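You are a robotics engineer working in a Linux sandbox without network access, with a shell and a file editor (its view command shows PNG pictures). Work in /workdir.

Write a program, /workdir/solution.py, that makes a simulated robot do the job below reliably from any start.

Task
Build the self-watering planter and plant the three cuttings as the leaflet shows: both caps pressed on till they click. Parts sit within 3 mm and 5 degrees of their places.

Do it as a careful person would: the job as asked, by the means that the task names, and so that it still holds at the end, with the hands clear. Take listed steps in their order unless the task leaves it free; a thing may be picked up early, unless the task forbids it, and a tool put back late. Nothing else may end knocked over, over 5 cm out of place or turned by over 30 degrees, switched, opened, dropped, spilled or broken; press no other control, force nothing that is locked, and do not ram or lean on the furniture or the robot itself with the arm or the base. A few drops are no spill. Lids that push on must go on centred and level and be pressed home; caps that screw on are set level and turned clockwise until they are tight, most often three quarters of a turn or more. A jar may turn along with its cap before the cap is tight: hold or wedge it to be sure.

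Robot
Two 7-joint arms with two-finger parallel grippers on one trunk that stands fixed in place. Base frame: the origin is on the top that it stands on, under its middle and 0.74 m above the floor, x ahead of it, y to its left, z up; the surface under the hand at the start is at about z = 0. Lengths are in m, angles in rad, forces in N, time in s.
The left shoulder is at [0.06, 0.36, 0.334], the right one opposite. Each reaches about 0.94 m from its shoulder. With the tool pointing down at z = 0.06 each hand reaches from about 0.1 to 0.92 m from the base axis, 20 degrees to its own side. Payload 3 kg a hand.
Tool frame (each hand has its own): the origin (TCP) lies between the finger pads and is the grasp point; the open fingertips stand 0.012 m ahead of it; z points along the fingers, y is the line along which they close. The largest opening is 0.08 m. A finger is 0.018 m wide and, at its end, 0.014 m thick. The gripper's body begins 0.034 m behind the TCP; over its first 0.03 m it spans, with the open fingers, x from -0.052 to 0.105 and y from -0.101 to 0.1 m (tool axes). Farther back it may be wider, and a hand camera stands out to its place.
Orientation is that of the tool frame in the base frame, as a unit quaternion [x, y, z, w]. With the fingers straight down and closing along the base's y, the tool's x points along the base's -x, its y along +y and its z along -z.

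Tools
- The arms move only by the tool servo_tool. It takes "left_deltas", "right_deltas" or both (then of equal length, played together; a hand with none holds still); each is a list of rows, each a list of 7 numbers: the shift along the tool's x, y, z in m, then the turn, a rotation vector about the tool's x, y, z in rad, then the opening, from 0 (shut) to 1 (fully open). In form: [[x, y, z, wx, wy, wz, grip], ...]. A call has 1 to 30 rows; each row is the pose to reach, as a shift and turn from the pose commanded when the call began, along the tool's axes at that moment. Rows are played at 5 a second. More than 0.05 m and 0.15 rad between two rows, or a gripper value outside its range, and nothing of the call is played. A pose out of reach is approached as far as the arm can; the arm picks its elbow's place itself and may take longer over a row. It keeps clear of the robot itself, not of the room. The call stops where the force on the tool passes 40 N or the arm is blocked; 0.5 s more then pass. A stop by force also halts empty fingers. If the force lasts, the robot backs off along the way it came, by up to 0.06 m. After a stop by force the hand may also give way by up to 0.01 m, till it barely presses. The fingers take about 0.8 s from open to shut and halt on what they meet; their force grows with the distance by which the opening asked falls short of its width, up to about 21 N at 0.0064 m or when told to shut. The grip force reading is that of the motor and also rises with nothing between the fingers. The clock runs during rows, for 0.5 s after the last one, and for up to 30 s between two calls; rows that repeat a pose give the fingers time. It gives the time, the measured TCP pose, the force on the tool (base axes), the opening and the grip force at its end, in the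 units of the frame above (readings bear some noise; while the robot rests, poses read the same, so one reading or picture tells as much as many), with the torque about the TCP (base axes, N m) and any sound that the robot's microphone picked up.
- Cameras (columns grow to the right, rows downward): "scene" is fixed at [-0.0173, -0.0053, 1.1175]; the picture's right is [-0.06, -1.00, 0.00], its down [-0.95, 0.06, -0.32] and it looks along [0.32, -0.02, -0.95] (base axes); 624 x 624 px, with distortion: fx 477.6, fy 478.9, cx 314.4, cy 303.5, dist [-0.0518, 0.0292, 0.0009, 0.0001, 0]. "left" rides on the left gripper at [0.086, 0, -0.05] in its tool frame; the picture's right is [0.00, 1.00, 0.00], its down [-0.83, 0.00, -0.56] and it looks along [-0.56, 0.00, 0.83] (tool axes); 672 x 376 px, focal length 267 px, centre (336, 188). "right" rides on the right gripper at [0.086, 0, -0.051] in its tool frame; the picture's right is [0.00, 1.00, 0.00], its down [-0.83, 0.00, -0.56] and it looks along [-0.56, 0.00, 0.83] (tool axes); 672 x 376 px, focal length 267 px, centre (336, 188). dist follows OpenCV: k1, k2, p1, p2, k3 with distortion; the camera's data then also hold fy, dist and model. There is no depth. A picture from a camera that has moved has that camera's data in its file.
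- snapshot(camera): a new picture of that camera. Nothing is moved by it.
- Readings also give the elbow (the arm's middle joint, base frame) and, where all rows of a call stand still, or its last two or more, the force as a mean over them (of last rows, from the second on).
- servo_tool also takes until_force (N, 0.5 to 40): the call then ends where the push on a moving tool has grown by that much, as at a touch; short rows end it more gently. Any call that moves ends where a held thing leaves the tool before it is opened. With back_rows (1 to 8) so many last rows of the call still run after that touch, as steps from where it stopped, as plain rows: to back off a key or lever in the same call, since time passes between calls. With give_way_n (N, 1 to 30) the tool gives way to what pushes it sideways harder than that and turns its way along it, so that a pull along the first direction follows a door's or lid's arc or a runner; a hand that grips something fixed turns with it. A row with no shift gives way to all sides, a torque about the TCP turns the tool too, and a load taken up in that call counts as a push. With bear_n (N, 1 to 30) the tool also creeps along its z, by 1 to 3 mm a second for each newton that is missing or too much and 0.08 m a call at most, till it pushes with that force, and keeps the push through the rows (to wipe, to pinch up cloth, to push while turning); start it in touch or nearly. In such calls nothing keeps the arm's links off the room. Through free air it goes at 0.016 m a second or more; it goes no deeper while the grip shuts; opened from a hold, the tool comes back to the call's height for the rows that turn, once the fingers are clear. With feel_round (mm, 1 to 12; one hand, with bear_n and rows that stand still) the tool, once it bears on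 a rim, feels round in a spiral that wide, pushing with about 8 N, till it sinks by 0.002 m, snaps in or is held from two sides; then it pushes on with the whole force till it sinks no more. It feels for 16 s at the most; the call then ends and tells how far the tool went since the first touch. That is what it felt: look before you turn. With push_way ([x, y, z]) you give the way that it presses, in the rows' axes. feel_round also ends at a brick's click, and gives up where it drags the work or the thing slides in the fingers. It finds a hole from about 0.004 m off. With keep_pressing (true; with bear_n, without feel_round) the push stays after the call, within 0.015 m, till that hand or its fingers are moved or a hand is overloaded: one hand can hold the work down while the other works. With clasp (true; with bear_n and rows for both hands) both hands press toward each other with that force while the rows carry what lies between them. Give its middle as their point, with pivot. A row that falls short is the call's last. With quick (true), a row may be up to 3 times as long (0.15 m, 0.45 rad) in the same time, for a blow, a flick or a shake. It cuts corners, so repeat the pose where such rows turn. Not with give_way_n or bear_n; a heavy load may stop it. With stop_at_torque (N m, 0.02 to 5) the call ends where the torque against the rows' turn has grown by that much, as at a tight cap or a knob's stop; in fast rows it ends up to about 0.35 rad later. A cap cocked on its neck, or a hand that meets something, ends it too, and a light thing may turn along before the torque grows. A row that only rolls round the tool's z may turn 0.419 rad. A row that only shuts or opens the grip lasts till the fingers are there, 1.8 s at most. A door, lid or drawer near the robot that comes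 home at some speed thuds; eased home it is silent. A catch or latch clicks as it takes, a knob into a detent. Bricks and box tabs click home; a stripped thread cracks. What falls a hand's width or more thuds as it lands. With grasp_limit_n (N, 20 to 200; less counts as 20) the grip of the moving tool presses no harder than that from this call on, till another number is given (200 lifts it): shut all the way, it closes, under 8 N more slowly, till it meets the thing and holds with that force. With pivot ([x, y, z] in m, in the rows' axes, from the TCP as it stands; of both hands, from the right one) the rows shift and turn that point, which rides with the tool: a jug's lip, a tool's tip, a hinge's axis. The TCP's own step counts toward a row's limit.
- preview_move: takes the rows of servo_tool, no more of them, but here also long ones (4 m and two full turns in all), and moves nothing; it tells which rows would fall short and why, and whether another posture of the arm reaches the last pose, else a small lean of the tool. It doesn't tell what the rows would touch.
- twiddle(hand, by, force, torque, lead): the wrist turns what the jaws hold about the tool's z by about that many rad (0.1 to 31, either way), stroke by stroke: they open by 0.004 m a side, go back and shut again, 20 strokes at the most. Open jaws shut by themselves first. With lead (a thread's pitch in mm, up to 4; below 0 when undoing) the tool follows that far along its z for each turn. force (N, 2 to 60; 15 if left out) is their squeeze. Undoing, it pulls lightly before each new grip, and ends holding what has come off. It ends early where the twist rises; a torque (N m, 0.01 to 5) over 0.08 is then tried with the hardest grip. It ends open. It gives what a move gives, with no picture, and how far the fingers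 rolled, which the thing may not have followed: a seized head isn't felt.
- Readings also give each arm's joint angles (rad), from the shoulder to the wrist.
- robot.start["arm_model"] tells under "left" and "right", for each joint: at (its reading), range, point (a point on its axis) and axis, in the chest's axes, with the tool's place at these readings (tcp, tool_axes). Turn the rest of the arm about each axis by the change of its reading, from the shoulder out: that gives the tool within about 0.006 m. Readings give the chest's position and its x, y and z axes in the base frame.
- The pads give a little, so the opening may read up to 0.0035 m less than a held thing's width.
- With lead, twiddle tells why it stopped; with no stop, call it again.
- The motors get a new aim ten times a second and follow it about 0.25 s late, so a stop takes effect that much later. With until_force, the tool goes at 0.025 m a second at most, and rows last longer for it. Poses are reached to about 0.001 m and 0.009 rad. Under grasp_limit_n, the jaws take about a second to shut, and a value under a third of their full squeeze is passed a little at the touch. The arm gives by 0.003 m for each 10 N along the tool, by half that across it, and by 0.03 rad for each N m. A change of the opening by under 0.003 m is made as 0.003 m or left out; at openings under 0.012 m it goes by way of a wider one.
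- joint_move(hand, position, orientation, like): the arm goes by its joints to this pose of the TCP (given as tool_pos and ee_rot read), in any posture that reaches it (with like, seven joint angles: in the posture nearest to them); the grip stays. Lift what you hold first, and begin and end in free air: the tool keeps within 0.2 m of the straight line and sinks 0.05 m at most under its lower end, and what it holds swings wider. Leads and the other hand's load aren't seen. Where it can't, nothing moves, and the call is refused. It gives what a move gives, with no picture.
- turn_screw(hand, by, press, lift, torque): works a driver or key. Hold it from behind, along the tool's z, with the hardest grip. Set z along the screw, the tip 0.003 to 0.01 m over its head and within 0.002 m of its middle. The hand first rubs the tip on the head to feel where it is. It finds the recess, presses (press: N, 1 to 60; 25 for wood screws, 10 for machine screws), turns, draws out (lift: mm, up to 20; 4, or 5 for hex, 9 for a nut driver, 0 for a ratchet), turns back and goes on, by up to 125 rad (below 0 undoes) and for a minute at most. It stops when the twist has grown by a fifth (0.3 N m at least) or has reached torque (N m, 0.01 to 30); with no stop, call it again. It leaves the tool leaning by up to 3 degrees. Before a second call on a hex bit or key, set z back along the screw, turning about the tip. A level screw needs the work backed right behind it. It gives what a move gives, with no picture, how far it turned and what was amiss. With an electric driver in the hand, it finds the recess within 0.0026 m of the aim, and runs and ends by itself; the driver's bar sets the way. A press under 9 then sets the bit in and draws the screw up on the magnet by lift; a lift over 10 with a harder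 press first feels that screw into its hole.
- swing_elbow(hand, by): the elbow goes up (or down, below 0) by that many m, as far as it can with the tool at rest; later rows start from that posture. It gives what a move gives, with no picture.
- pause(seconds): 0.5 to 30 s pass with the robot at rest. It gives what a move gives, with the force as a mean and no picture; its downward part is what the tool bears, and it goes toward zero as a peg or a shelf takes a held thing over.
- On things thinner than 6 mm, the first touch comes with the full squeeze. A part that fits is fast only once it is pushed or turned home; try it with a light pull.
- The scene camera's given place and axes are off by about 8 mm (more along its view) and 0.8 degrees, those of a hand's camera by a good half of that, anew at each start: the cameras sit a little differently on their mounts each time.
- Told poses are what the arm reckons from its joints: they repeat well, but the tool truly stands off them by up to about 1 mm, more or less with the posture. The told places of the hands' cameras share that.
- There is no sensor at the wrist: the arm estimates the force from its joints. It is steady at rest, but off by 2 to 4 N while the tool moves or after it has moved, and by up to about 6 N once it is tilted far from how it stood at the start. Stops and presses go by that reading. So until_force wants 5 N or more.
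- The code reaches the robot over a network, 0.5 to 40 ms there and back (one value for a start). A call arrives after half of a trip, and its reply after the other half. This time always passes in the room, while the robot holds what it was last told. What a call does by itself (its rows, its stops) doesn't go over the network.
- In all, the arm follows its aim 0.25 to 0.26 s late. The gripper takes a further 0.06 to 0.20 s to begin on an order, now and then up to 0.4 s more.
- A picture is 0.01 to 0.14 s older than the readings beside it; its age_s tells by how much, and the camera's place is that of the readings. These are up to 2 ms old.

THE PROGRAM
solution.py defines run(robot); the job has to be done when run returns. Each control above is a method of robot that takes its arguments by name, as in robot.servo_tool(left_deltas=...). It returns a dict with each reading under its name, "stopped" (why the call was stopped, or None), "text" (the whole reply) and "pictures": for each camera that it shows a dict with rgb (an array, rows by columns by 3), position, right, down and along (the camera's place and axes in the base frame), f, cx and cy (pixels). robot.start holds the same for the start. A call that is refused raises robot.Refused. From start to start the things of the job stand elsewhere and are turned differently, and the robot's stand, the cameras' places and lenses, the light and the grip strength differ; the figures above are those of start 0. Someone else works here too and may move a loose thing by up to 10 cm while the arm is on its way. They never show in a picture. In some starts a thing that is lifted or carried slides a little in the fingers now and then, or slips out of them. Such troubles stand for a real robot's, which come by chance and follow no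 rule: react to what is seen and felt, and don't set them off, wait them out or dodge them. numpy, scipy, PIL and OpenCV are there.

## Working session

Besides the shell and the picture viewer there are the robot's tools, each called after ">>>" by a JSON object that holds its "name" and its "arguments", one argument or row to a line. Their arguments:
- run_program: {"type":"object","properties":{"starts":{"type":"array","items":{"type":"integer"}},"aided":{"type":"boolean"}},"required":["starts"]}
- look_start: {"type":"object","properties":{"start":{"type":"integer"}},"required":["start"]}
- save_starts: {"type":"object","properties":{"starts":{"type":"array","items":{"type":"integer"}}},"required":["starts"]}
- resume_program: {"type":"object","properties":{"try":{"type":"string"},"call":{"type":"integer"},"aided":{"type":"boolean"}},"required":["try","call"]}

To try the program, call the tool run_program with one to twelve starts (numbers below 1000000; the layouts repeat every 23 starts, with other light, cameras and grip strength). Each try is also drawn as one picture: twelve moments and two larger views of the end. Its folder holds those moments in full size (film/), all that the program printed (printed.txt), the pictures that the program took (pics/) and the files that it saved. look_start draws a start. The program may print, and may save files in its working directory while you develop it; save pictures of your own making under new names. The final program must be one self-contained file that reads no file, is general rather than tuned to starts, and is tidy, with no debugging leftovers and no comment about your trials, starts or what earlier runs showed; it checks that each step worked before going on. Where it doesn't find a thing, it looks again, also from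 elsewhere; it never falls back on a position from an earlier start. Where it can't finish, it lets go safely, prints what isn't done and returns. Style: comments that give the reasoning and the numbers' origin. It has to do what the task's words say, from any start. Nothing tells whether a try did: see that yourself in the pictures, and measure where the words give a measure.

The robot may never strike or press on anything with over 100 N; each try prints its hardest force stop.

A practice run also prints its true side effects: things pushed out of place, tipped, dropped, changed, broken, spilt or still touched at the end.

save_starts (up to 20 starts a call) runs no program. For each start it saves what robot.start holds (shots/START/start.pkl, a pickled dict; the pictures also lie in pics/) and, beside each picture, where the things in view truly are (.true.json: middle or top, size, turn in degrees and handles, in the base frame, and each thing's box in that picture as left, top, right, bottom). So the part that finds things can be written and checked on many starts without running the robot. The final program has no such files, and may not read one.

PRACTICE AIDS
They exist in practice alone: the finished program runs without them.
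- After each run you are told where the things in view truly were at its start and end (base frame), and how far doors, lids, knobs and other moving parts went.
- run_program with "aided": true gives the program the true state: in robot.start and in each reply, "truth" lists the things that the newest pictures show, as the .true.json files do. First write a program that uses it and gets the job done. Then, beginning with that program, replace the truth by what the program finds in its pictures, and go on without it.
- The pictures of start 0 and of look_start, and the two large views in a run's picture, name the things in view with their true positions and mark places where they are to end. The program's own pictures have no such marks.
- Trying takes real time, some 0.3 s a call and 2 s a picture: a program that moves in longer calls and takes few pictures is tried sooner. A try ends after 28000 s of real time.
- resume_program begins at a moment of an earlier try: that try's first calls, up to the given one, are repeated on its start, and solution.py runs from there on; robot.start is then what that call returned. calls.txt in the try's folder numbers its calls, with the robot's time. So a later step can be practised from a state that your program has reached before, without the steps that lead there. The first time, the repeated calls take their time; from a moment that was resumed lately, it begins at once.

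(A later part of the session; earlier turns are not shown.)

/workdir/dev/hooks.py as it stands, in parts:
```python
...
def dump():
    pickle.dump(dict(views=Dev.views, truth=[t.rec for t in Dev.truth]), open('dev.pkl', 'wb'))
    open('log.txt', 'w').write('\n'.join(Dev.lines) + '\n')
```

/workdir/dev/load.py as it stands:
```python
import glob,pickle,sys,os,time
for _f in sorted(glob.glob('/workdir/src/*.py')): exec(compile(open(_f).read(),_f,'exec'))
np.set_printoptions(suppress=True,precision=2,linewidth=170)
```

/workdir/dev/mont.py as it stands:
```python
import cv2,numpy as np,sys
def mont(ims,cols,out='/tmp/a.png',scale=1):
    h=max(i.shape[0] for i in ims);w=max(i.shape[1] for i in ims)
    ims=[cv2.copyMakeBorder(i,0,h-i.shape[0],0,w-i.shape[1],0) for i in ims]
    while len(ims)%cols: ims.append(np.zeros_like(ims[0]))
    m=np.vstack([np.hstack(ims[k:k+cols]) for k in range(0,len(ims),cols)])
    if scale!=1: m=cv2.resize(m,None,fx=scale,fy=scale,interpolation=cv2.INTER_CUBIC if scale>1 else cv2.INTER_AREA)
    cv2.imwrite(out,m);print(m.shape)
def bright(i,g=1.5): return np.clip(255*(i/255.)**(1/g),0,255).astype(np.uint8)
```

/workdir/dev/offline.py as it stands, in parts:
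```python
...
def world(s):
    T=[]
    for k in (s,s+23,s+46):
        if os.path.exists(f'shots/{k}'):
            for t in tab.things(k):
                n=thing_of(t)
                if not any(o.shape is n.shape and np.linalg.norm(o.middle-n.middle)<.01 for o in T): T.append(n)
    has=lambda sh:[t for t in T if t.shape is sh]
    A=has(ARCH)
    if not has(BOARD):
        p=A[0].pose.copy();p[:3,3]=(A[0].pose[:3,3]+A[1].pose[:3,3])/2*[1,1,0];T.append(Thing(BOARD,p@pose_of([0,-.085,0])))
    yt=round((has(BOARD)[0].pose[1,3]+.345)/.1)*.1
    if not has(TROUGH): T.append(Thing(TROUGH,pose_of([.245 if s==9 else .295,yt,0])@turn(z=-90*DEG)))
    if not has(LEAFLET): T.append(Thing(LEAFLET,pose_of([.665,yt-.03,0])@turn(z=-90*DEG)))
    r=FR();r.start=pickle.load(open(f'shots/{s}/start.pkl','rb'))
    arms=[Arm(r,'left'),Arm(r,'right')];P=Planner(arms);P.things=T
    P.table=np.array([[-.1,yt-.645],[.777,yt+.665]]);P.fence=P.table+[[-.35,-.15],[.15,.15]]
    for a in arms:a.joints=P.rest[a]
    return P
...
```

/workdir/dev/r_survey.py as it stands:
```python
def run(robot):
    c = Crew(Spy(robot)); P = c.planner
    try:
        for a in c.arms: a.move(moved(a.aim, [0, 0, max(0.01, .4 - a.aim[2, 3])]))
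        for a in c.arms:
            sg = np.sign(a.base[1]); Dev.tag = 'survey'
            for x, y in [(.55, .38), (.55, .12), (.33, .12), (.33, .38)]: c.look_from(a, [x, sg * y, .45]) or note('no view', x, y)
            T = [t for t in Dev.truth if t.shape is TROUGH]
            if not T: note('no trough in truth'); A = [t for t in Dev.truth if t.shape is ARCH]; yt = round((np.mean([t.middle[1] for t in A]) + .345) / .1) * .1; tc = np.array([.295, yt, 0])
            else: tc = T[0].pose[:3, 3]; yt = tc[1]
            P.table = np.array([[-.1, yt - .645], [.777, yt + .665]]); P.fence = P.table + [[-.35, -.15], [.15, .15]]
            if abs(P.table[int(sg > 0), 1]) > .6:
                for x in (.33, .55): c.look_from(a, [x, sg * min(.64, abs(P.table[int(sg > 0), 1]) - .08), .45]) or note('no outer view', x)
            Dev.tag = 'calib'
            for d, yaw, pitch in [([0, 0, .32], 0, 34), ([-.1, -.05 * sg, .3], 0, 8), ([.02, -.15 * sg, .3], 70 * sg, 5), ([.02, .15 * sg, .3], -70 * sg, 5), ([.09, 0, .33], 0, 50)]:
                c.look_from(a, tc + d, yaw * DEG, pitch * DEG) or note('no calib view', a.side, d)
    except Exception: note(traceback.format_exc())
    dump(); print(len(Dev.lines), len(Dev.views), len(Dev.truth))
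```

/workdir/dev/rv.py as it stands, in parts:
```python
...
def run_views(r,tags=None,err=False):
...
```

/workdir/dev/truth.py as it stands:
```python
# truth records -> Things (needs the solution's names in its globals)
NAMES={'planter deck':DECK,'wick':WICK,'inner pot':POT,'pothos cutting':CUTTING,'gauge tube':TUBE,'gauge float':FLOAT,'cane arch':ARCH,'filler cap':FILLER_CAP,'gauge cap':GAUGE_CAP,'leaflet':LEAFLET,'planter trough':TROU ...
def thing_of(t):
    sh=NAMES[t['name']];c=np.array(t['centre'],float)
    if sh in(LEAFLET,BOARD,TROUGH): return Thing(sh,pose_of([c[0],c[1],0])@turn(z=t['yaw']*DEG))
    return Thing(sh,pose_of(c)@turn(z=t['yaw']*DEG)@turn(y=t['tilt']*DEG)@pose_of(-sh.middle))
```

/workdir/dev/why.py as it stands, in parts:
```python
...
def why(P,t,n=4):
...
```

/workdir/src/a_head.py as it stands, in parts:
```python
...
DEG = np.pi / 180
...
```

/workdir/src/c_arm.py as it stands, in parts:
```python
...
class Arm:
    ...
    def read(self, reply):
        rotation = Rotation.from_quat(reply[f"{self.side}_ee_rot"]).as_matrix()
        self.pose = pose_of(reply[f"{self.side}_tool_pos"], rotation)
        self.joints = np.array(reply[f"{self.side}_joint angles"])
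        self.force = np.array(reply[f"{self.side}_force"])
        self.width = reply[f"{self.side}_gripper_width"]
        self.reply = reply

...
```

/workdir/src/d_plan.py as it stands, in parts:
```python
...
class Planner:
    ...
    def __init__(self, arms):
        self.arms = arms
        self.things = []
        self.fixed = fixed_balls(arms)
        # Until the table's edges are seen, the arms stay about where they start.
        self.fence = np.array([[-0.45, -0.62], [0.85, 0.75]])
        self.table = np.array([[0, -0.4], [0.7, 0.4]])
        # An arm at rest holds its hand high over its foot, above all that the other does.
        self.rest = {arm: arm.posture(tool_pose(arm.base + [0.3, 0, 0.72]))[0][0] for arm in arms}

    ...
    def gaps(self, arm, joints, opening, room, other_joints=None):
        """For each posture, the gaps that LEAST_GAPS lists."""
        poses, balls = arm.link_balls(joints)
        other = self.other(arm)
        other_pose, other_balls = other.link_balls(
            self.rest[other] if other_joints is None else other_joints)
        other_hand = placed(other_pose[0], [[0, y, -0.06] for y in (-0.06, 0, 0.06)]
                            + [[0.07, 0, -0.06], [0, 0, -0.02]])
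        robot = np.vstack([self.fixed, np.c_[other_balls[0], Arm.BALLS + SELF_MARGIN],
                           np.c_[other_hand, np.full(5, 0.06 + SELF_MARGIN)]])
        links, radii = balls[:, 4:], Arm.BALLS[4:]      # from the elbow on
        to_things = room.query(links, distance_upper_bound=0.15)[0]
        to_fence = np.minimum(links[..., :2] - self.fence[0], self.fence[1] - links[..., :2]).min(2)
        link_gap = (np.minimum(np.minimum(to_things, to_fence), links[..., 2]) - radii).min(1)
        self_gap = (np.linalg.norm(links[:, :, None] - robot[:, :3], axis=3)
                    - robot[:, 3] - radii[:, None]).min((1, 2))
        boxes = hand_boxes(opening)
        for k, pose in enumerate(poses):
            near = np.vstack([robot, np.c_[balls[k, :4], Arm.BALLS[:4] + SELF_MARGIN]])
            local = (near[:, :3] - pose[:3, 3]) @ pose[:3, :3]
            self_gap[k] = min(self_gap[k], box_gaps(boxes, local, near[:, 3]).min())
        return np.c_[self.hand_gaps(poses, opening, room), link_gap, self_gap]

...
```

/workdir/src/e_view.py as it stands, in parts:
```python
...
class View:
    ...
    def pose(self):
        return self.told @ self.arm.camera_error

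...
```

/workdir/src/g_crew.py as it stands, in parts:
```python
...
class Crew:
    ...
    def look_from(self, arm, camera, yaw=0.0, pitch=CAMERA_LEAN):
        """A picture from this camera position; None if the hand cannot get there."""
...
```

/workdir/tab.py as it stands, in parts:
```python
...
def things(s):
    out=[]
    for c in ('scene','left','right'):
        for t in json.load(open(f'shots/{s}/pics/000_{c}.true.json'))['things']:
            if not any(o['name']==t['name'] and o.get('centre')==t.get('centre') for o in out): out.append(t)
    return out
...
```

>>> {"name": "run_program", "arguments": {
  "starts": [0,2,3,4,5,6,7,8,9,10,11,12],
  "aided": true
}}

```text
start 0: the program ran to its end; ended at 76 s after 60 calls; force stops 0; side effects: none; picture: runs/011_start0/film.png
truly, at the start (base frame, m): planter deck middle [0.385, 0.39, 0.018], turned 0.0 degrees; wick middle [0.535, -0.271, 0.018], turned -102.0 degrees; inner pot middle [0.413, 0.265, 0.02], turned 162.0 degrees; pothos cutting middle [0.297, -0.449, 0.06], turned -25.0 degrees; wick middle [0.136, 0.099, 0.018], turned 10.0 degrees; inner pot middle [0.461, 0.163, 0.02], turned -11.0 degrees; pothos cutting middle [0.11, -0.223, 0.06], turned 83.0 degrees; wick middle [0.504, -0.218, 0.018], turned -107.0 degrees; inner pot middle [0.426, -0.023, 0.02], turned 39.0 degrees; pothos cutting middle [0.581, -0.32, 0.06], turned -90.0 degrees; gauge tube middle [0.5, -0.167, 0.048], turned 111.0 degrees; gauge float middle [0.235, -0.29, 0.058], turned -90.0 degrees; cane arch middle [0.415, -0.183, 0.092], turned -90.0 degrees; cane arch middle [0.415, -0.308, 0.092], turned -90.0 degrees; filler cap middle [0.102, 0.176, 0.01], turned -109.0 degrees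; gauge cap middle [0.397, 0.52, 0.015], turned 97.0 degrees
truly, at the end (base frame, m): planter deck middle [0.385, 0.39, 0.018], turned 0.0 degrees; inner pot middle [0.413, 0.265, 0.02], turned 162.0 degrees; wick middle [0.136, 0.099, 0.018], turned 10.0 degrees; inner pot middle [0.461, 0.163, 0.02], turned -11.0 degrees; pothos cutting middle [0.11, -0.223, 0.06], turned 83.0 degrees; wick middle [0.504, -0.218, 0.018], turned -107.0 degrees; inner pot middle [0.426, -0.023, 0.02], turned 39.0 degrees; gauge tube middle [0.5, -0.167, 0.048], turned 111.0 degrees; gauge float middle [0.235, -0.29, 0.058], turned -90.0 degrees; cane arch middle [0.415, -0.183, 0.092], turned -90.0 degrees; filler cap middle [0.102, 0.176, 0.01], turned -109.0 degrees; gauge cap middle [0.397, 0.52, 0.015], turned 97.0 degrees; planter trough middle [0.295, 0.1, 0.03], turned -90.0 degrees; leaflet middle [0.65, -0.008, 0.133], turned -95.0 degrees; parts board middle [0.33, -0.245, 0.015], turned -90.0 degrees
4 18 16

start 2: the program ran to its end; ended at 85 s after 66 calls; force stops 0; side effects: none; picture: runs/011_start2/film.png
truly, at the start (base frame, m): planter deck middle [0.4, 0.496, 0.018], turned 0.0 degrees; wick middle [0.132, -0.057, 0.018], turned -101.0 degrees; inner pot middle [0.414, 0.262, 0.02], turned 30.0 degrees; pothos cutting middle [0.128, 0.163, 0.06], turned -4.0 degrees; wick middle [0.539, -0.087, 0.018], turned 0.0 degrees; inner pot middle [0.422, 0.38, 0.02], turned -178.0 degrees; pothos cutting middle [0.321, -0.146, 0.065], turned -5.0 degrees; wick middle [0.07, -0.228, 0.018], turned 77.0 degrees; inner pot middle [0.489, 0.081, 0.02], turned -166.0 degrees; pothos cutting middle [0.534, -0.259, 0.06], turned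 145.0 degrees; gauge tube middle [0.098, 0.042, 0.048], turned 172.0 degrees; gauge float middle [0.235, -0.19, 0.058], turned -90.0 degrees; cane arch middle [0.415, -0.082, 0.092], turned -90.0 degrees; cane arch middle [0.415, -0.207, 0.092], turned -90.0 degrees; filler cap middle [0.339, 0.637, 0.01], turned -70.0 degrees; gauge cap middle [0.19, 0.631, 0.015], turned 144.0 degrees
truly, at the end (base frame, m): planter deck middle [0.4, 0.496, 0.018], turned 0.0 degrees; wick middle [0.132, -0.057, 0.018], turned -101.0 degrees; inner pot middle [0.414, 0.262, 0.02], turned 30.0 degrees; pothos cutting middle [0.128, 0.163, 0.06], turned -4.0 degrees; inner pot middle [0.422, 0.38, 0.02], turned -178.0 degrees; pothos cutting middle [0.321, -0.146, 0.065], turned -5.0 degrees; wick middle [0.07, -0.228, 0.018], turned 77.0 degrees; inner pot middle [0.489, 0.081, 0.02], turned -166.0 degrees; gauge tube middle [0.098, 0.042, 0.048], turned 172.0 degrees; gauge float middle [0.235, -0.19, 0.058], turned -90.0 degrees; cane arch middle [0.415, -0.082, 0.092], turned -90.0 degrees; filler cap middle [0.339, 0.637, 0.01], turned -70.0 degrees; gauge cap middle [0.19, 0.631, 0.015], turned 144.0 degrees; planter trough middle [0.295, 0.2, 0.03], turned -90.0 degrees; leaflet middle [0.652, 0.174, 0.133], turned -88.0 degrees; parts board middle [0.33, -0.145, 0.015], turned -90.0 degrees
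3 19 16

start 3: the program ran to its end; ended at 83 s after 64 calls; force stops 0; side effects: none; picture: runs/011_start3/film.png
truly, at the start (base frame, m): planter deck middle [0.37, 0.185, 0.018], turned -2.0 degrees; wick middle [0.459, -0.273, 0.018], turned 166.0 degrees; inner pot middle [0.167, 0.059, 0.02], turned -14.0 degrees; wick middle [0.432, -0.141, 0.018], turned 103.0 degrees; inner pot middle [0.443, -0.043, 0.02], turned 143.0 degrees; pothos cutting middle [0.445, -0.642, 0.06], turned 14.0 degrees; wick middle [0.157, -0.269, 0.018], turned -14.0 degrees; inner pot middle [0.113, -0.129, 0.02], turned -88.0 degrees; pothos cutting middle [0.509, -0.451, 0.06], turned -9.0 degrees; gauge tube middle [0.201, -0.135, 0.048], turned -95.0 degrees; cane arch middle [0.415, -0.382, 0.092], turned -90.0 degrees; cane arch middle [0.415, -0.507, 0.092], turned -90.0 degrees; filler cap middle [0.282, 0.373, 0.01], turned 20.0 degrees; gauge cap middle [0.507, 0.305, 0.015], turned -46.0 degrees; leaflet middle [0.639, -0.195, 0.133], turned -92.0 degrees; parts board middle [0.33, -0.445, 0.015], turned -90.0 degrees
truly, at the end (base frame, m): planter deck middle [0.37, 0.185, 0.018], turned -2.0 degrees; wick middle [0.459, -0.273, 0.018], turned 166.0 degrees; inner pot middle [0.167, 0.059, 0.02], turned -14.0 degrees; pothos cutting middle [0.196, -0.54, 0.06], turned -3.0 degrees; wick middle [0.432, -0.141, 0.018], turned 103.0 degrees; inner pot middle [0.443, -0.043, 0.02], turned 143.0 degrees; pothos cutting middle [0.445, -0.642, 0.06], turned 14.0 degrees; wick middle [0.157, -0.269, 0.018], turned -14.0 degrees; inner pot middle [0.113, -0.129, 0.02], turned -88.0 degrees; pothos cutting middle [0.509, -0.451, 0.06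], turned -9.0 degrees; gauge tube middle [0.201, -0.135, 0.048], turned -95.0 degrees; gauge float middle [0.235, -0.49, 0.058], turned -90.0 degrees; cane arch middle [0.415, -0.382, 0.092], turned -90.0 degrees; cane arch middle [0.415, -0.507, 0.092], turned -90.0 degrees; filler cap middle [0.282, 0.373, 0.01], turned 20.0 degrees; gauge cap middle [0.507, 0.305, 0.015], turned -46.0 degrees
2 18 19

start 4: the program ran to its end; ended at 80 s after 62 calls; force stops 0; side effects: none; picture: runs/011_start4/film.png
truly, at the start (base frame, m): planter deck middle [0.33, 0.459, 0.018], turned -178.0 degrees; wick middle [0.518, -0.034, 0.018], turned 6.0 degrees; inner pot middle [0.427, 0.172, 0.02], turned -59.0 degrees; pothos cutting middle [0.529, -0.255, 0.06], turned -166.0 degrees; wick middle [0.506, -0.09, 0.018], turned -116.0 degrees; inner pot middle [0.412, 0.322, 0.02], turned -114.0 degrees; pothos cutting middle [0.117, 0.09, 0.06], turned 156.0 degrees; wick middle [0.112, -0.235, 0.018], turned 138.0 degrees; inner pot middle [0.441, -0.002, 0.02], turned 10.0 degrees; pothos cutting middle [0.48, -0.334, 0.06], turned 173.0 degrees; gauge tube middle [0.119, -0.109, 0.048], turned -178.0 degrees; gauge float middle [0.235, -0.29, 0.058], turned -90.0 degrees; cane arch middle [0.415, -0.183, 0.092], turned -90.0 degrees; cane arch middle [0.415, -0.308, 0.092], turned -90.0 degrees; filler cap middle [0.096, 0.238, 0.01], turned 150.0 degrees; gauge cap middle [0.358, 0.584, 0.015], turned 128.0 degrees
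truly, at the end (base frame, m): planter deck middle [0.33, 0.459, 0.018], turned -178.0 degrees; wick middle [0.518, -0.034, 0.018], turned 6.0 degrees; inner pot middle [0.427, 0.172, 0.02], turned -59.0 degrees; wick middle [0.506, -0.09, 0.018], turned -116.0 degrees; inner pot middle [0.412, 0.322, 0.02], turned -114.0 degrees; pothos cutting middle [0.117, 0.09, 0.06], turned 156.0 degrees; wick middle [0.112, -0.235, 0.018], turned 138.0 degrees; inner pot middle [0.441, -0.002, 0.02], turned 10.0 degrees; gauge tube middle [0.119, -0.109, 0.048], turned -178.0 degrees; gauge float middle [0.235, -0.29, 0.058], turned -90.0 degrees; cane arch middle [0.415, -0.183, 0.092], turned -90.0 degrees; filler cap middle [0.096, 0.238, 0.01], turned 150.0 degrees; gauge cap middle [0.358, 0.584, 0.015], turned 128.0 degrees; planter trough middle [0.295, 0.1, 0.03], turned -90.0 degrees; leaflet middle [0.647, 0.058, 0.133], turned -88.0 degrees; parts board middle [0.33, -0.245, 0.015], turned -90.0 degrees
4 18 16

start 5: the program ran to its end; ended at 78 s after 60 calls; force stops 0; side effects: none; picture: runs/011_start5/film.png
truly, at the start (base frame, m): planter deck middle [0.395, 0.382, 0.018], turned -1.0 degrees; wick middle [0.395, 0.017, 0.018], turned 106.0 degrees; pothos cutting middle [0.497, -0.102, 0.06], turned -60.0 degrees; wick middle [0.181, 0.147, 0.018], turned -123.0 degrees; inner pot middle [0.115, 0.176, 0.02], turned -54.0 degrees; pothos cutting middle [0.358, -0.42, 0.06], turned -168.0 degrees; wick middle [0.094, -0.215, 0.018], turned -93.0 degrees; inner pot middle [0.486, -0.004, 0.02], turned 147.0 degrees; pothos cutting middle [0.526, -0.319, 0.06], turned -129.0 degrees; gauge tube middle [0.275, -0.382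, 0.048], turned -100.0 degrees; gauge float middle [0.235, -0.29, 0.058], turned -90.0 degrees; cane arch middle [0.415, -0.182, 0.092], turned -90.0 degrees; cane arch middle [0.415, -0.307, 0.092], turned -90.0 degrees; gauge cap middle [0.435, 0.175, 0.015], turned -147.0 degrees; leaflet middle [0.663, 0.049, 0.133], turned -90.0 degrees; parts board middle [0.33, -0.245, 0.015], turned -90.0 degrees
truly, at the end (base frame, m): planter deck middle [0.395, 0.382, 0.018], turned -1.0 degrees; wick middle [0.395, 0.017, 0.018], turned 106.0 degrees; inner pot middle [0.282, 0.521, 0.02], turned 61.0 degrees; pothos cutting middle [0.497, -0.102, 0.06], turned -60.0 degrees; wick middle [0.181, 0.147, 0.018], turned -123.0 degrees; inner pot middle [0.115, 0.176, 0.02], turned -54.0 degrees; wick middle [0.094, -0.215, 0.018], turned -93.0 degrees; inner pot middle [0.486, -0.004, 0.02], turned 147.0 degrees; gauge float middle [0.235, -0.29, 0.058], turned -90.0 degrees; cane arch middle [0.415, -0.182, 0.092], turned -90.0 degrees; cane arch middle [0.415, -0.307, 0.092], turned -90.0 degrees; filler cap middle [0.489, 0.53, 0.01], turned -30.0 degrees; gauge cap middle [0.435, 0.175, 0.015], turned -147.0 degrees; planter trough middle [0.295, 0.1, 0.03], turned -90.0 degrees; leaflet middle [0.663, 0.049, 0.133], turned -90.0 degrees; parts board middle [0.33, -0.245, 0.015], turned -90.0 degrees
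3 18 19

start 6: the program ran to its end; ended at 81 s after 62 calls; force stops 0; side effects: none; picture: runs/011_start6/film.png
truly, at the start (base frame, m): planter deck middle [0.322, 0.405, 0.018], turned -1.0 degrees; wick middle [0.462, -0.002, 0.018], turned -134.0 degrees; inner pot middle [0.167, 0.227, 0.02], turned 21.0 degrees; pothos cutting middle [0.171, 0.056, 0.06], turned 156.0 degrees; wick middle [0.127, -0.231, 0.018], turned -133.0 degrees; inner pot middle [0.435, 0.065, 0.02], turned 71.0 degrees; pothos cutting middle [0.18, -0.081, 0.06], turned -84.0 degrees; wick middle [0.227, -0.393, 0.018], turned 75.0 degrees; inner pot middle [0.419, 0.208, 0.02], turned 44.0 degrees; pothos cutting middle [0.548, -0.354, 0.06], turned 30.0 degrees; gauge tube middle [0.173, -0.411, 0.048], turned 65.0 degrees; gauge float middle [0.235, -0.29, 0.058], turned -90.0 degrees; cane arch middle [0.415, -0.182, 0.092], turned -90.0 degrees; cane arch middle [0.415, -0.307, 0.092], turned -90.0 degrees; gauge cap middle [0.325, 0.618, 0.015], turned -125.0 degrees; leaflet middle [0.634, 0.02, 0.133], turned -97.0 degrees
truly, at the end (base frame, m): planter deck middle [0.322, 0.405, 0.018], turned -1.0 degrees; wick middle [0.462, -0.002, 0.018], turned -134.0 degrees; inner pot middle [0.167, 0.227, 0.02], turned 21.0 degrees; pothos cutting middle [0.171, 0.056, 0.06], turned 156.0 degrees; wick middle [0.127, -0.231, 0.018], turned -133.0 degrees; inner pot middle [0.435, 0.065, 0.02], turned 71.0 degrees; pothos cutting middle [0.18, -0.081, 0.06], turned -84.0 degrees; wick middle [0.227, -0.393, 0.018], turned 75.0 degrees; inner pot middle [0.419, 0.208, 0.02], turned 44.0 degrees; gauge tube middle [0.173, -0.411, 0.048],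 turned 65.0 degrees; gauge float middle [0.235, -0.29, 0.058], turned -90.0 degrees; cane arch middle [0.415, -0.182, 0.092], turned -90.0 degrees; cane arch middle [0.415, -0.307, 0.092], turned -90.0 degrees; filler cap middle [0.201, 0.548, 0.01], turned 28.0 degrees; gauge cap middle [0.325, 0.618, 0.015], turned -125.0 degrees; planter trough middle [0.295, 0.1, 0.03], turned -90.0 degrees
3 18 18

start 7: the program ran to its end; ended at 79 s after 62 calls; force stops 0; side effects: none; picture: runs/011_start7/film.png
truly, at the start (base frame, m): planter deck middle [0.379, 0.4, 0.018], turned 4.0 degrees; inner pot middle [0.488, 0.137, 0.02], turned 20.0 degrees; pothos cutting middle [0.318, -0.153, 0.065], turned -22.0 degrees; wick middle [0.145, -0.268, 0.018], turned 121.0 degrees; inner pot middle [0.488, 0.011, 0.02], turned -14.0 degrees; pothos cutting middle [0.096, -0.147, 0.06], turned -2.0 degrees; inner pot middle [0.408, -0.015, 0.02], turned 176.0 degrees; pothos cutting middle [0.248, -0.376, 0.06], turned 114.0 degrees; gauge tube middle [0.504, -0.219, 0.048], turned 123.0 degrees; gauge float middle [0.227, -0.279, 0.058], turned -92.0 degrees; cane arch middle [0.411, -0.178, 0.092], turned -92.0 degrees; cane arch middle [0.407, -0.303, 0.092], turned -92.0 degrees; filler cap middle [0.147, 0.1, 0.01], turned -101.0 degrees; gauge cap middle [0.421, 0.562, 0.015], turned -108.0 degrees; leaflet middle [0.654, 0.057, 0.133], turned -90.0 degrees; parts board middle [0.324, -0.237, 0.015], turned -92.0 degrees
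truly, at the end (base frame, m): planter deck middle [0.379, 0.4, 0.018], turned 4.0 degrees; wick middle [0.167, 0.147, 0.018], turned -63.0 degrees; inner pot middle [0.488, 0.137, 0.02], turned 20.0 degrees; pothos cutting middle [0.318, -0.153, 0.065], turned -22.0 degrees; wick middle [0.145, -0.268, 0.018], turned 121.0 degrees; inner pot middle [0.488, 0.011, 0.02], turned -14.0 degrees; pothos cutting middle [0.096, -0.147, 0.06], turned -2.0 degrees; wick middle [0.103, -0.094, 0.018], turned 95.0 degrees; inner pot middle [0.408, -0.015, 0.02], turned 176.0 degrees; pothos cutting middle [0.248, -0.376, 0.06], turned 114.0 degrees; gauge tube middle [0.504, -0.219, 0.048], turned 123.0 degrees; gauge float middle [0.227, -0.279, 0.058], turned -92.0 degrees; cane arch middle [0.411, -0.178, 0.092], turned -92.0 degrees; cane arch middle [0.407, -0.303, 0.092], turned -92.0 degrees; filler cap middle [0.147, 0.1, 0.01], turned -101.0 degrees; gauge cap middle [0.421, 0.562, 0.015], turned -108.0 degrees
3 18 19

start 8: the program ran to its end; ended at 86 s after 68 calls; force stops 0; side effects: none; picture: runs/011_start8/film.png
truly, at the start (base frame, m): planter deck middle [0.471, 0.332, 0.018], turned 177.0 degrees; inner pot middle [0.416, 0.12, 0.02], turned -2.0 degrees; pothos cutting middle [0.504, -0.385, 0.06], turned -121.0 degrees; wick middle [0.178, -0.315, 0.018], turned 18.0 degrees; inner pot middle [0.178, -0.053, 0.02], turned -179.0 degrees; pothos cutting middle [0.321, -0.346, 0.065], turned -5.0 degrees; wick middle [0.472, -0.217, 0.018], turned 141.0 degrees; inner pot middle [0.428, -0.155, 0.02], turned -87.0 degrees; pothos cutting middle [0.276, -0.528, 0.06], turned -169.0 degrees; gauge tube middle [0.086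, -0.183, 0.048], turned -6.0 degrees; gauge float middle [0.235, -0.39, 0.058], turned -90.0 degrees; cane arch middle [0.415, -0.282, 0.092], turned -90.0 degrees; cane arch middle [0.415, -0.407, 0.092], turned -90.0 degrees; filler cap middle [0.187, 0.187, 0.01], turned -135.0 degrees; leaflet middle [0.665, -0.03, 0.133], turned -91.0 degrees; parts board middle [0.33, -0.345, 0.015], turned -90.0 degrees
truly, at the end (base frame, m): planter deck middle [0.471, 0.332, 0.018], turned 177.0 degrees; inner pot middle [0.416, 0.12, 0.02], turned -2.0 degrees; pothos cutting middle [0.504, -0.385, 0.06], turned -121.0 degrees; wick middle [0.178, -0.315, 0.018], turned 18.0 degrees; inner pot middle [0.178, -0.053, 0.02], turned -179.0 degrees; pothos cutting middle [0.321, -0.346, 0.065], turned -5.0 degrees; wick middle [0.472, -0.217, 0.018], turned 141.0 degrees; inner pot middle [0.428, -0.155, 0.02], turned -87.0 degrees; gauge tube middle [0.086, -0.183, 0.048], turned -6.0 degrees; gauge float middle [0.235, -0.39, 0.058], turned -90.0 degrees; cane arch middle [0.415, -0.282, 0.092], turned -90.0 degrees; filler cap middle [0.187, 0.187, 0.01], turned -135.0 degrees; gauge cap middle [0.365, 0.449, 0.015], turned -69.0 degrees; planter trough middle [0.295, 0.0, 0.03], turned -90.0 degrees; leaflet middle [0.665, -0.03, 0.133], turned -91.0 degrees; parts board middle [0.33, -0.345, 0.015], turned -90.0 degrees
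2 20 19

start 9: the program ran to its end; ended at 10 s after 6 calls; force stops 0; side effects: none; picture: runs/011_start9/film.png
truly, at the start (base frame, m): planter deck middle [0.267, 0.208, 0.018], turned 5.0 degrees; wick middle [0.074, -0.091, 0.018], turned -134.0 degrees; inner pot middle [0.429, 0.045, 0.02], turned 109.0 degrees; pothos cutting middle [0.449, -0.445, 0.06], turned 91.0 degrees; wick middle [0.455, -0.544, 0.018], turned 55.0 degrees; inner pot middle [0.434, -0.054, 0.02], turned -18.0 degrees; wick middle [0.101, -0.242, 0.018], turned 147.0 degrees; inner pot middle [0.38, -0.207, 0.02], turned 85.0 degrees; pothos cutting middle [0.323, -0.624, 0.06], turned -57.0 degrees; gauge float middle [0.185, -0.49, 0.058], turned -90.0 degrees; cane arch middle [0.365, -0.382, 0.092], turned -90.0 degrees; cane arch middle [0.365, -0.507, 0.092], turned -90.0 degrees; filler cap middle [0.201, 0.336, 0.01], turned 166.0 degrees; gauge cap middle [0.282, 0.336, 0.015], turned 128.0 degrees; leaflet middle [0.599, -0.188, 0.133], turned -89.0 degrees; parts board middle [0.28, -0.445, 0.015], turned -90.0 degrees
truly, at the end (base frame, m): planter deck middle [0.267, 0.208, 0.018], turned 5.0 degrees; wick middle [0.074, -0.091, 0.018], turned -134.0 degrees; inner pot middle [0.429, 0.045, 0.02], turned 109.0 degrees; pothos cutting middle [0.449, -0.445, 0.06], turned 91.0 degrees; wick middle [0.455, -0.544, 0.018], turned 55.0 degrees; inner pot middle [0.434, -0.054, 0.02], turned -18.0 degrees; wick middle [0.101, -0.242, 0.018], turned 147.0 degrees; inner pot middle [0.38, -0.207, 0.02], turned 85.0 degrees; pothos cutting middle [0.323, -0.624, 0.06], turned -57.0 degrees; gauge float middle [0.185, -0.49, 0.058],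 turned -90.0 degrees; cane arch middle [0.365, -0.382, 0.092], turned -90.0 degrees; cane arch middle [0.365, -0.507, 0.092], turned -90.0 degrees; filler cap middle [0.201, 0.336, 0.01], turned 166.0 degrees; gauge cap middle [0.282, 0.336, 0.015], turned 128.0 degrees
2 0 16

start 10: the program ran to its end; ended at 87 s after 66 calls; force stops 0; side effects: none; picture: runs/011_start10/film.png
truly, at the start (base frame, m): planter deck middle [0.296, 0.505, 0.018], turned 171.0 degrees; wick middle [0.138, -0.114, 0.018], turned -28.0 degrees; pothos cutting middle [0.453, 0.108, 0.06], turned 175.0 degrees; wick middle [0.305, -0.299, 0.018], turned 81.0 degrees; inner pot middle [0.411, 0.363, 0.02], turned 9.0 degrees; pothos cutting middle [0.163, 0.098, 0.06], turned -27.0 degrees; wick middle [0.486, -0.04, 0.018], turned 157.0 degrees; inner pot middle [0.436, 0.253, 0.02], turned 113.0 degrees; pothos cutting middle [0.539, -0.292, 0.06], turned -4.0 degrees; gauge tube middle [0.428, 0.05, 0.048], turned 154.0 degrees; gauge float middle [0.197, -0.181, 0.058], turned -92.0 degrees; cane arch middle [0.38, -0.08, 0.092], turned -92.0 degrees; cane arch middle [0.376, -0.205, 0.092], turned -92.0 degrees; filler cap middle [0.15, 0.67, 0.01], turned 90.0 degrees; gauge cap middle [0.372, 0.64, 0.015], turned -134.0 degrees; leaflet middle [0.651, 0.123, 0.133], turned -93.0 degrees
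truly, at the end (base frame, m): planter deck middle [0.296, 0.505, 0.018], turned 171.0 degrees; wick middle [0.138, -0.114, 0.018], turned -28.0 degrees; inner pot middle [0.181, 0.271, 0.02], turned -84.0 degrees; pothos cutting middle [0.453, 0.108, 0.06], turned 175.0 degrees; wick middle [0.305, -0.299, 0.018], turned 81.0 degrees; inner pot middle [0.411, 0.363, 0.02], turned 9.0 degrees; pothos cutting middle [0.163, 0.098, 0.06], turned -27.0 degrees; wick middle [0.486, -0.04, 0.018], turned 157.0 degrees; inner pot middle [0.436, 0.253, 0.02], turned 113.0 degrees; gauge tube middle [0.428, 0.05, 0.048], turned 154.0 degrees; gauge float middle [0.197, -0.181, 0.058], turned -92.0 degrees; cane arch middle [0.38, -0.08, 0.092], turned -92.0 degrees; cane arch middle [0.376, -0.205, 0.092], turned -92.0 degrees; filler cap middle [0.15, 0.67, 0.01], turned 90.0 degrees; gauge cap middle [0.372, 0.64, 0.015], turned -134.0 degrees; planter trough middle [0.295, 0.2, 0.03], turned -90.0 degrees
3 19 17

start 11: the program ran to its end; ended at 74 s after 58 calls; force stops 0; side effects: none; picture: runs/011_start11/film.png
truly, at the start (base frame, m): planter deck middle [0.42, 0.405, 0.018], turned 2.0 degrees; wick middle [0.335, -0.448, 0.018], turned -128.0 degrees; inner pot middle [0.175, 0.042, 0.02], turned -42.0 degrees; pothos cutting middle [0.057, -0.211, 0.06], turned -64.0 degrees; wick middle [0.431, -0.025, 0.018], turned 76.0 degrees; inner pot middle [0.425, 0.052, 0.02], turned 12.0 degrees; pothos cutting middle [0.584, -0.313, 0.06], turned 101.0 degrees; wick middle [0.4, -0.425, 0.018], turned 79.0 degrees; inner pot middle [0.499, -0.085, 0.02], turned 171.0 degrees; pothos cutting middle [0.322, -0.33, 0.065], turned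 10.0 degrees; gauge tube middle [0.505, -0.23, 0.048], turned -138.0 degrees; gauge float middle [0.235, -0.29, 0.058], turned -90.0 degrees; cane arch middle [0.415, -0.183, 0.092], turned -90.0 degrees; cane arch middle [0.415, -0.308, 0.092], turned -90.0 degrees; filler cap middle [0.411, 0.257, 0.01], turned 14.0 degrees; gauge cap middle [0.324, 0.558, 0.015], turned 155.0 degrees
truly, at the end (base frame, m): planter deck middle [0.42, 0.405, 0.018], turned 2.0 degrees; inner pot middle [0.175, 0.042, 0.02], turned -42.0 degrees; pothos cutting middle [0.057, -0.211, 0.06], turned -64.0 degrees; wick middle [0.431, -0.025, 0.018], turned 76.0 degrees; inner pot middle [0.425, 0.052, 0.02], turned 12.0 degrees; inner pot middle [0.499, -0.085, 0.02], turned 171.0 degrees; gauge tube middle [0.505, -0.23, 0.048], turned -138.0 degrees; gauge float middle [0.235, -0.29, 0.058], turned -90.0 degrees; cane arch middle [0.415, -0.183, 0.092], turned -90.0 degrees; cane arch middle [0.415, -0.308, 0.092], turned -90.0 degrees; filler cap middle [0.411, 0.257, 0.01], turned 14.0 degrees; gauge cap middle [0.324, 0.558, 0.015], turned 155.0 degrees; planter trough middle [0.295, 0.1, 0.03], turned -90.0 degrees; leaflet middle [0.653, 0.012, 0.133], turned -92.0 degrees; parts board middle [0.33, -0.245, 0.015], turned -90.0 degrees
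4 18 16

start 12: the program ran to its end; ended at 89 s after 70 calls; force stops 0; side effects: none; picture: runs/011_start12/film.png
truly, at the start (base frame, m): planter deck middle [0.543, 0.412, 0.018], turned 72.0 degrees; wick middle [0.494, -0.19, 0.018], turned 94.0 degrees; inner pot middle [0.413, 0.135, 0.02], turned 47.0 degrees; pothos cutting middle [0.513, -0.381, 0.06], turned -124.0 degrees; wick middle [0.511, -0.145, 0.018], turned 81.0 degrees; inner pot middle [0.449, 0.044, 0.02], turned -97.0 degrees; pothos cutting middle [0.442, -0.117, 0.06], turned -61.0 degrees; wick middle [0.256, -0.195, 0.017], turned 103.0 degrees; inner pot middle [0.133, -0.033, 0.02], turned -47.0 degrees; pothos cutting middle [0.31, -0.491, 0.06], turned 133.0 degrees; gauge tube middle [0.153, -0.248, 0.048], turned -10.0 degrees; gauge float middle [0.235, -0.39, 0.058], turned -90.0 degrees; cane arch middle [0.415, -0.283, 0.092], turned -90.0 degrees; cane arch middle [0.415, -0.408, 0.092], turned -90.0 degrees; filler cap middle [0.201, 0.42, 0.01], turned 136.0 degrees; gauge cap middle [0.188, 0.124, 0.015], turned 59.0 degrees
truly, at the end (base frame, m): planter deck middle [0.543, 0.412, 0.018], turned 72.0 degrees; wick middle [0.494, -0.19, 0.018], turned 94.0 degrees; inner pot middle [0.413, 0.135, 0.02], turned 47.0 degrees; pothos cutting middle [0.513, -0.381, 0.06], turned -124.0 degrees; wick middle [0.511, -0.145, 0.018], turned 81.0 degrees; inner pot middle [0.449, 0.044, 0.02], turned -97.0 degrees; pothos cutting middle [0.442, -0.117, 0.06], turned -61.0 degrees; wick middle [0.256, -0.195, 0.017], turned 103.0 degrees; inner pot middle [0.133, -0.033, 0.02], turned -47.0 degrees; pothos cutting middle [0.31, -0.491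, 0.06], turned 133.0 degrees; gauge tube middle [0.153, -0.248, 0.048], turned -10.0 degrees; gauge float middle [0.235, -0.39, 0.058], turned -90.0 degrees; cane arch middle [0.415, -0.283, 0.092], turned -90.0 degrees; cane arch middle [0.415, -0.408, 0.092], turned -90.0 degrees; filler cap middle [0.201, 0.42, 0.01], turned 136.0 degrees; gauge cap middle [0.188, 0.124, 0.015], turned 59.0 degrees
4 20 16
```

```bash
cd /workdir
tail -12 runs/011_start9/log.txt | cut -c1-200; cat runs/011_start{0,4,8,12}/log.txt | cut -c1-200; cat runs/011_start9/calls.txt; ./py -c "
import pickle;s=pickle.load(open('shots/9/start.pkl','rb'));print([s[k] for k in s if 'tool_pos' in k or 'joint' in k])"
```

```text
    for x, y in [(.55, .38), (.55, .12), (.33, .12), (.33, .38)]: c.look_from(a, [x, sg * y, .45]) or note('no view', x, y)
                                                                  ~~~~~~~~~~~^^^^^^^^^^^^^^^^^^^^^
  File "solution.py", line 1047, in look_from
    self.travel(arm, joints[0], pose)
    ~~~~~~~~~~~^^^^^^^^^^^^^^^^^^^^^^
  File "solution.py", line 1028, in travel
    arm.move(*poses, pace=0.7 if thing else 1.0)
    ~~~~~~~~^^^^^^^^^^^^^^^^^^^^^^^^^^^^^^^^^^^^
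  File "solution.py", line 451, in move
    raise Trouble(f"the {self.side} hand was stopped: {stopped}")
<run_path>.Trouble: the left hand was stopped: stopped in row 8 (left hand): the arm was blocked; the commanded pose is now the measured one

[18s #15] no trough in truth
[35s #29] no calib view left [0.02, np.float64(-0.15), 0.3]
[62s #50] no trough in truth
[70s #56] no calib view right [0.02, np.float64(0.15), 0.3]
[21s #17] no trough in truth
[38s #31] no calib view left [0.02, np.float64(-0.15), 0.3]
[66s #52] no trough in truth
[74s #58] no calib view right [0.02, np.float64(0.15), 0.3]
[33s #27] no calib view left [0.02, np.float64(-0.15), 0.3]
[78s #62] no calib view right [0.02, np.float64(0.15), 0.3]
[18s #15] no trough in truth
[36s #29] no calib view left [0.02, np.float64(-0.15), 0.3]
[64s #50] no trough in truth
[80s #64] no calib view right [0.02, np.float64(0.15), 0.3]
1 1.3 s servo_tool
2 2.9 s servo_tool
3 5.6 s servo_tool
4 7.1 s joint_move
5 8.2 s servo_tool
6 10.3 s servo_tool
[[0.5797, -0.035, 0.3249], [0.583, 0.326, 0.077, 1.649, -0.028, 1.168, 0.667], [0.3807, -0.5536, 0.3005], [-0.564, -0.499, 0.021, 2.655, 0.01, 0.988, -0.553]]
```

```bash
cd /workdir && ./py -c "
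from mont import *
import glob
F=sorted(glob.glob('runs/011_start9/film/*.png'));print([f[-14:] for f in F])
mont([cv2.imread(f) for f in F[-4:]],4,scale=.6)"
```

```text
['film/00_0s.png', 'film/01_0s.png', 'film/02_0s.png', 'film/03_6s.png', 'film/04_6s.png', 'film/05_6s.png', 'film/06_6s.png', 'film/07_6s.png', 'film/08_6s.png', 'ilm/09_10s.png', 'ilm/10_10s.png', 'ilm/11_10s.png']
(240, 1536, 3)
```

View /tmp/a.png

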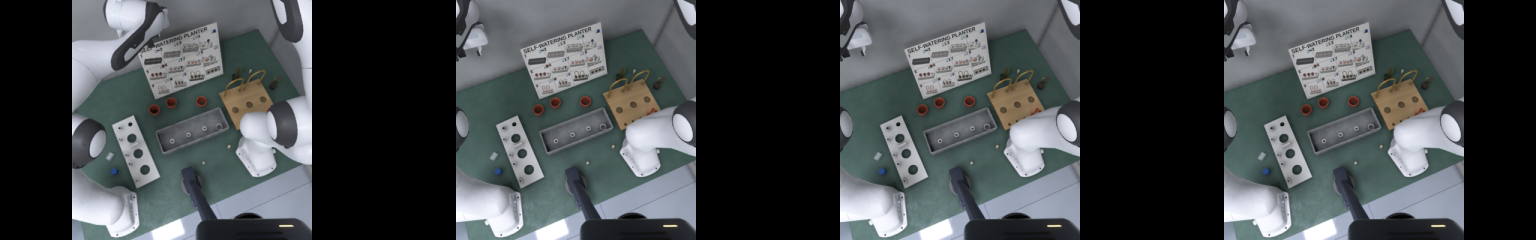

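```bash
cd /workdir && sed -i 's|^def rundir(r).*|def rundir(r): return glob.glob(f"/workdir/runs/{int(r):03d}_*" if isinstance(r,int) else f"/workdir/runs/{r[0]:03d}_start{r[1]}")[0]|' dev/rv.py && ./py -c "
from rv import *
V,A,T=run_views(10);W=[V[11],V[0]]
V2,_,_=run_views((11,3));W+=[v for v in V2 if v.arm.side=='right' and v.pose[0,3]>.5][-1:]+[V2[0]]
for v in W: print(v.pose[:3,3])
mont([bright(v.rgb[...,::-1],1.8) for v in W],2,scale=1)
pickle.dump([(v.pose,v.focal) for v in W],open('/tmp/w.pkl','wb'))"
```

```text
[ 0.55 -0.38  0.45]
[0.55 0.38 0.45]
[ 0.55 -0.64  0.45]
[0.55 0.38 0.45]
(752, 1344, 3)
```

View /tmp/a.png

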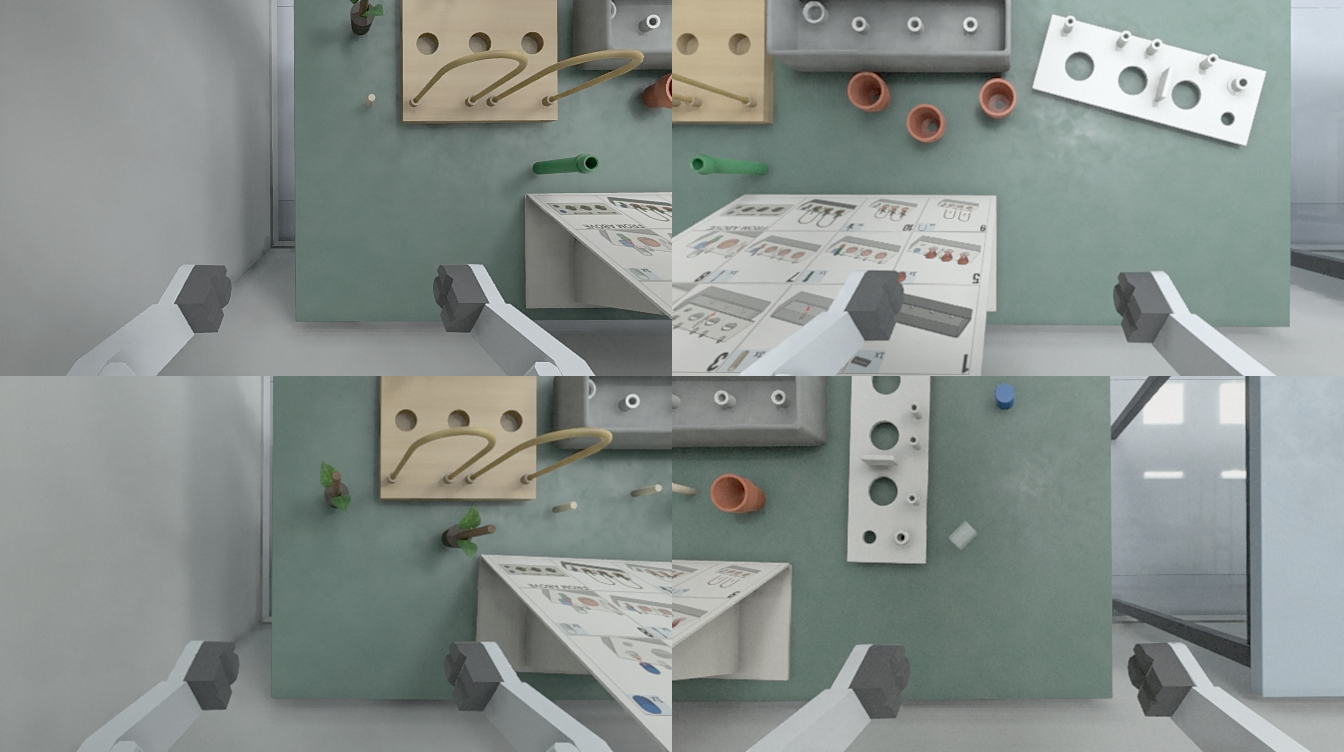

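```bash
cd /workdir
./py - <<'EOF'
p='/workdir/src/d_plan.py';s=open(p).read()
s=s.replace("[[-0.45, -0.62], [0.85, 0.75]]","[[-0.45, -0.62], [0.73, 0.7]]")
s=s.replace('''        link_gap = (np.minimum(np.minimum(to_things, to_fence), links[..., 2]) - radii).min(1)
''','''        link_gap = (np.minimum(np.minimum(to_things, to_fence), links[..., 2]) - radii).min(1)
        palms = poses[:, :2, 3] - 0.07 * poses[:, :2, 2]        # the hand is a ball of 0.1 m here
        link_gap = np.minimum(link_gap, np.minimum(palms - self.fence[0], self.fence[1] - palms).min(1) - 0.1)
''');open(p,'w').write(s)
p='/workdir/dev/r_survey.py';s=open(p).read()
s=s.replace("[(.55, .38), (.55, .12), (.33, .12), (.33, .38)]: c.look_from(a, [x, sg * y, .45])","[(.47, .38), (.47, .12), (.33, .12), (.33, .38)]: c.look_from(a, [x, sg * y, .45], 0, (20 if x > .4 else 34) * DEG)")
s=s.replace("[.777, yt + .665]]); P.fence = P.table + [[-.35, -.15], [.15, .15]]","[.727, yt + .665]]); P.fence = P.table + [[-.35, -.15], [.025, .15]]")
s=s.replace("for x in (.33, .55): c.look_from(a, [x, sg * min(.64, abs(P.table[int(sg > 0), 1]) - .08), .45])","for x in (.33, .47): c.look_from(a, [x, sg * min(.64, abs(P.table[int(sg > 0), 1]) - .08), .45], 0, (20 if x > .4 else 34) * DEG)")
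s=s.replace("([.02, -.15 * sg, .3], 70 * sg, 5), ([.02, .15 * sg, .3], -70 * sg, 5)","([.0, -.13 * sg, .3], 50 * sg, 15), ([.0, .13 * sg, .3], -50 * sg, 15)")
open(p,'w').write(s)
p='/workdir/dev/offline.py';s=open(p).read()
s=s.replace("[.777,yt+.665]]);P.fence=P.table+[[-.35,-.15],[.15,.15]]","[.727 if s==9 else .777,yt+.665]]);P.fence=P.table+[[-.35,-.15],[.025,.15]]");open(p,'w').write(s)
EOF
./build dev/r_survey.py
```

```text
1113 solution.py
```

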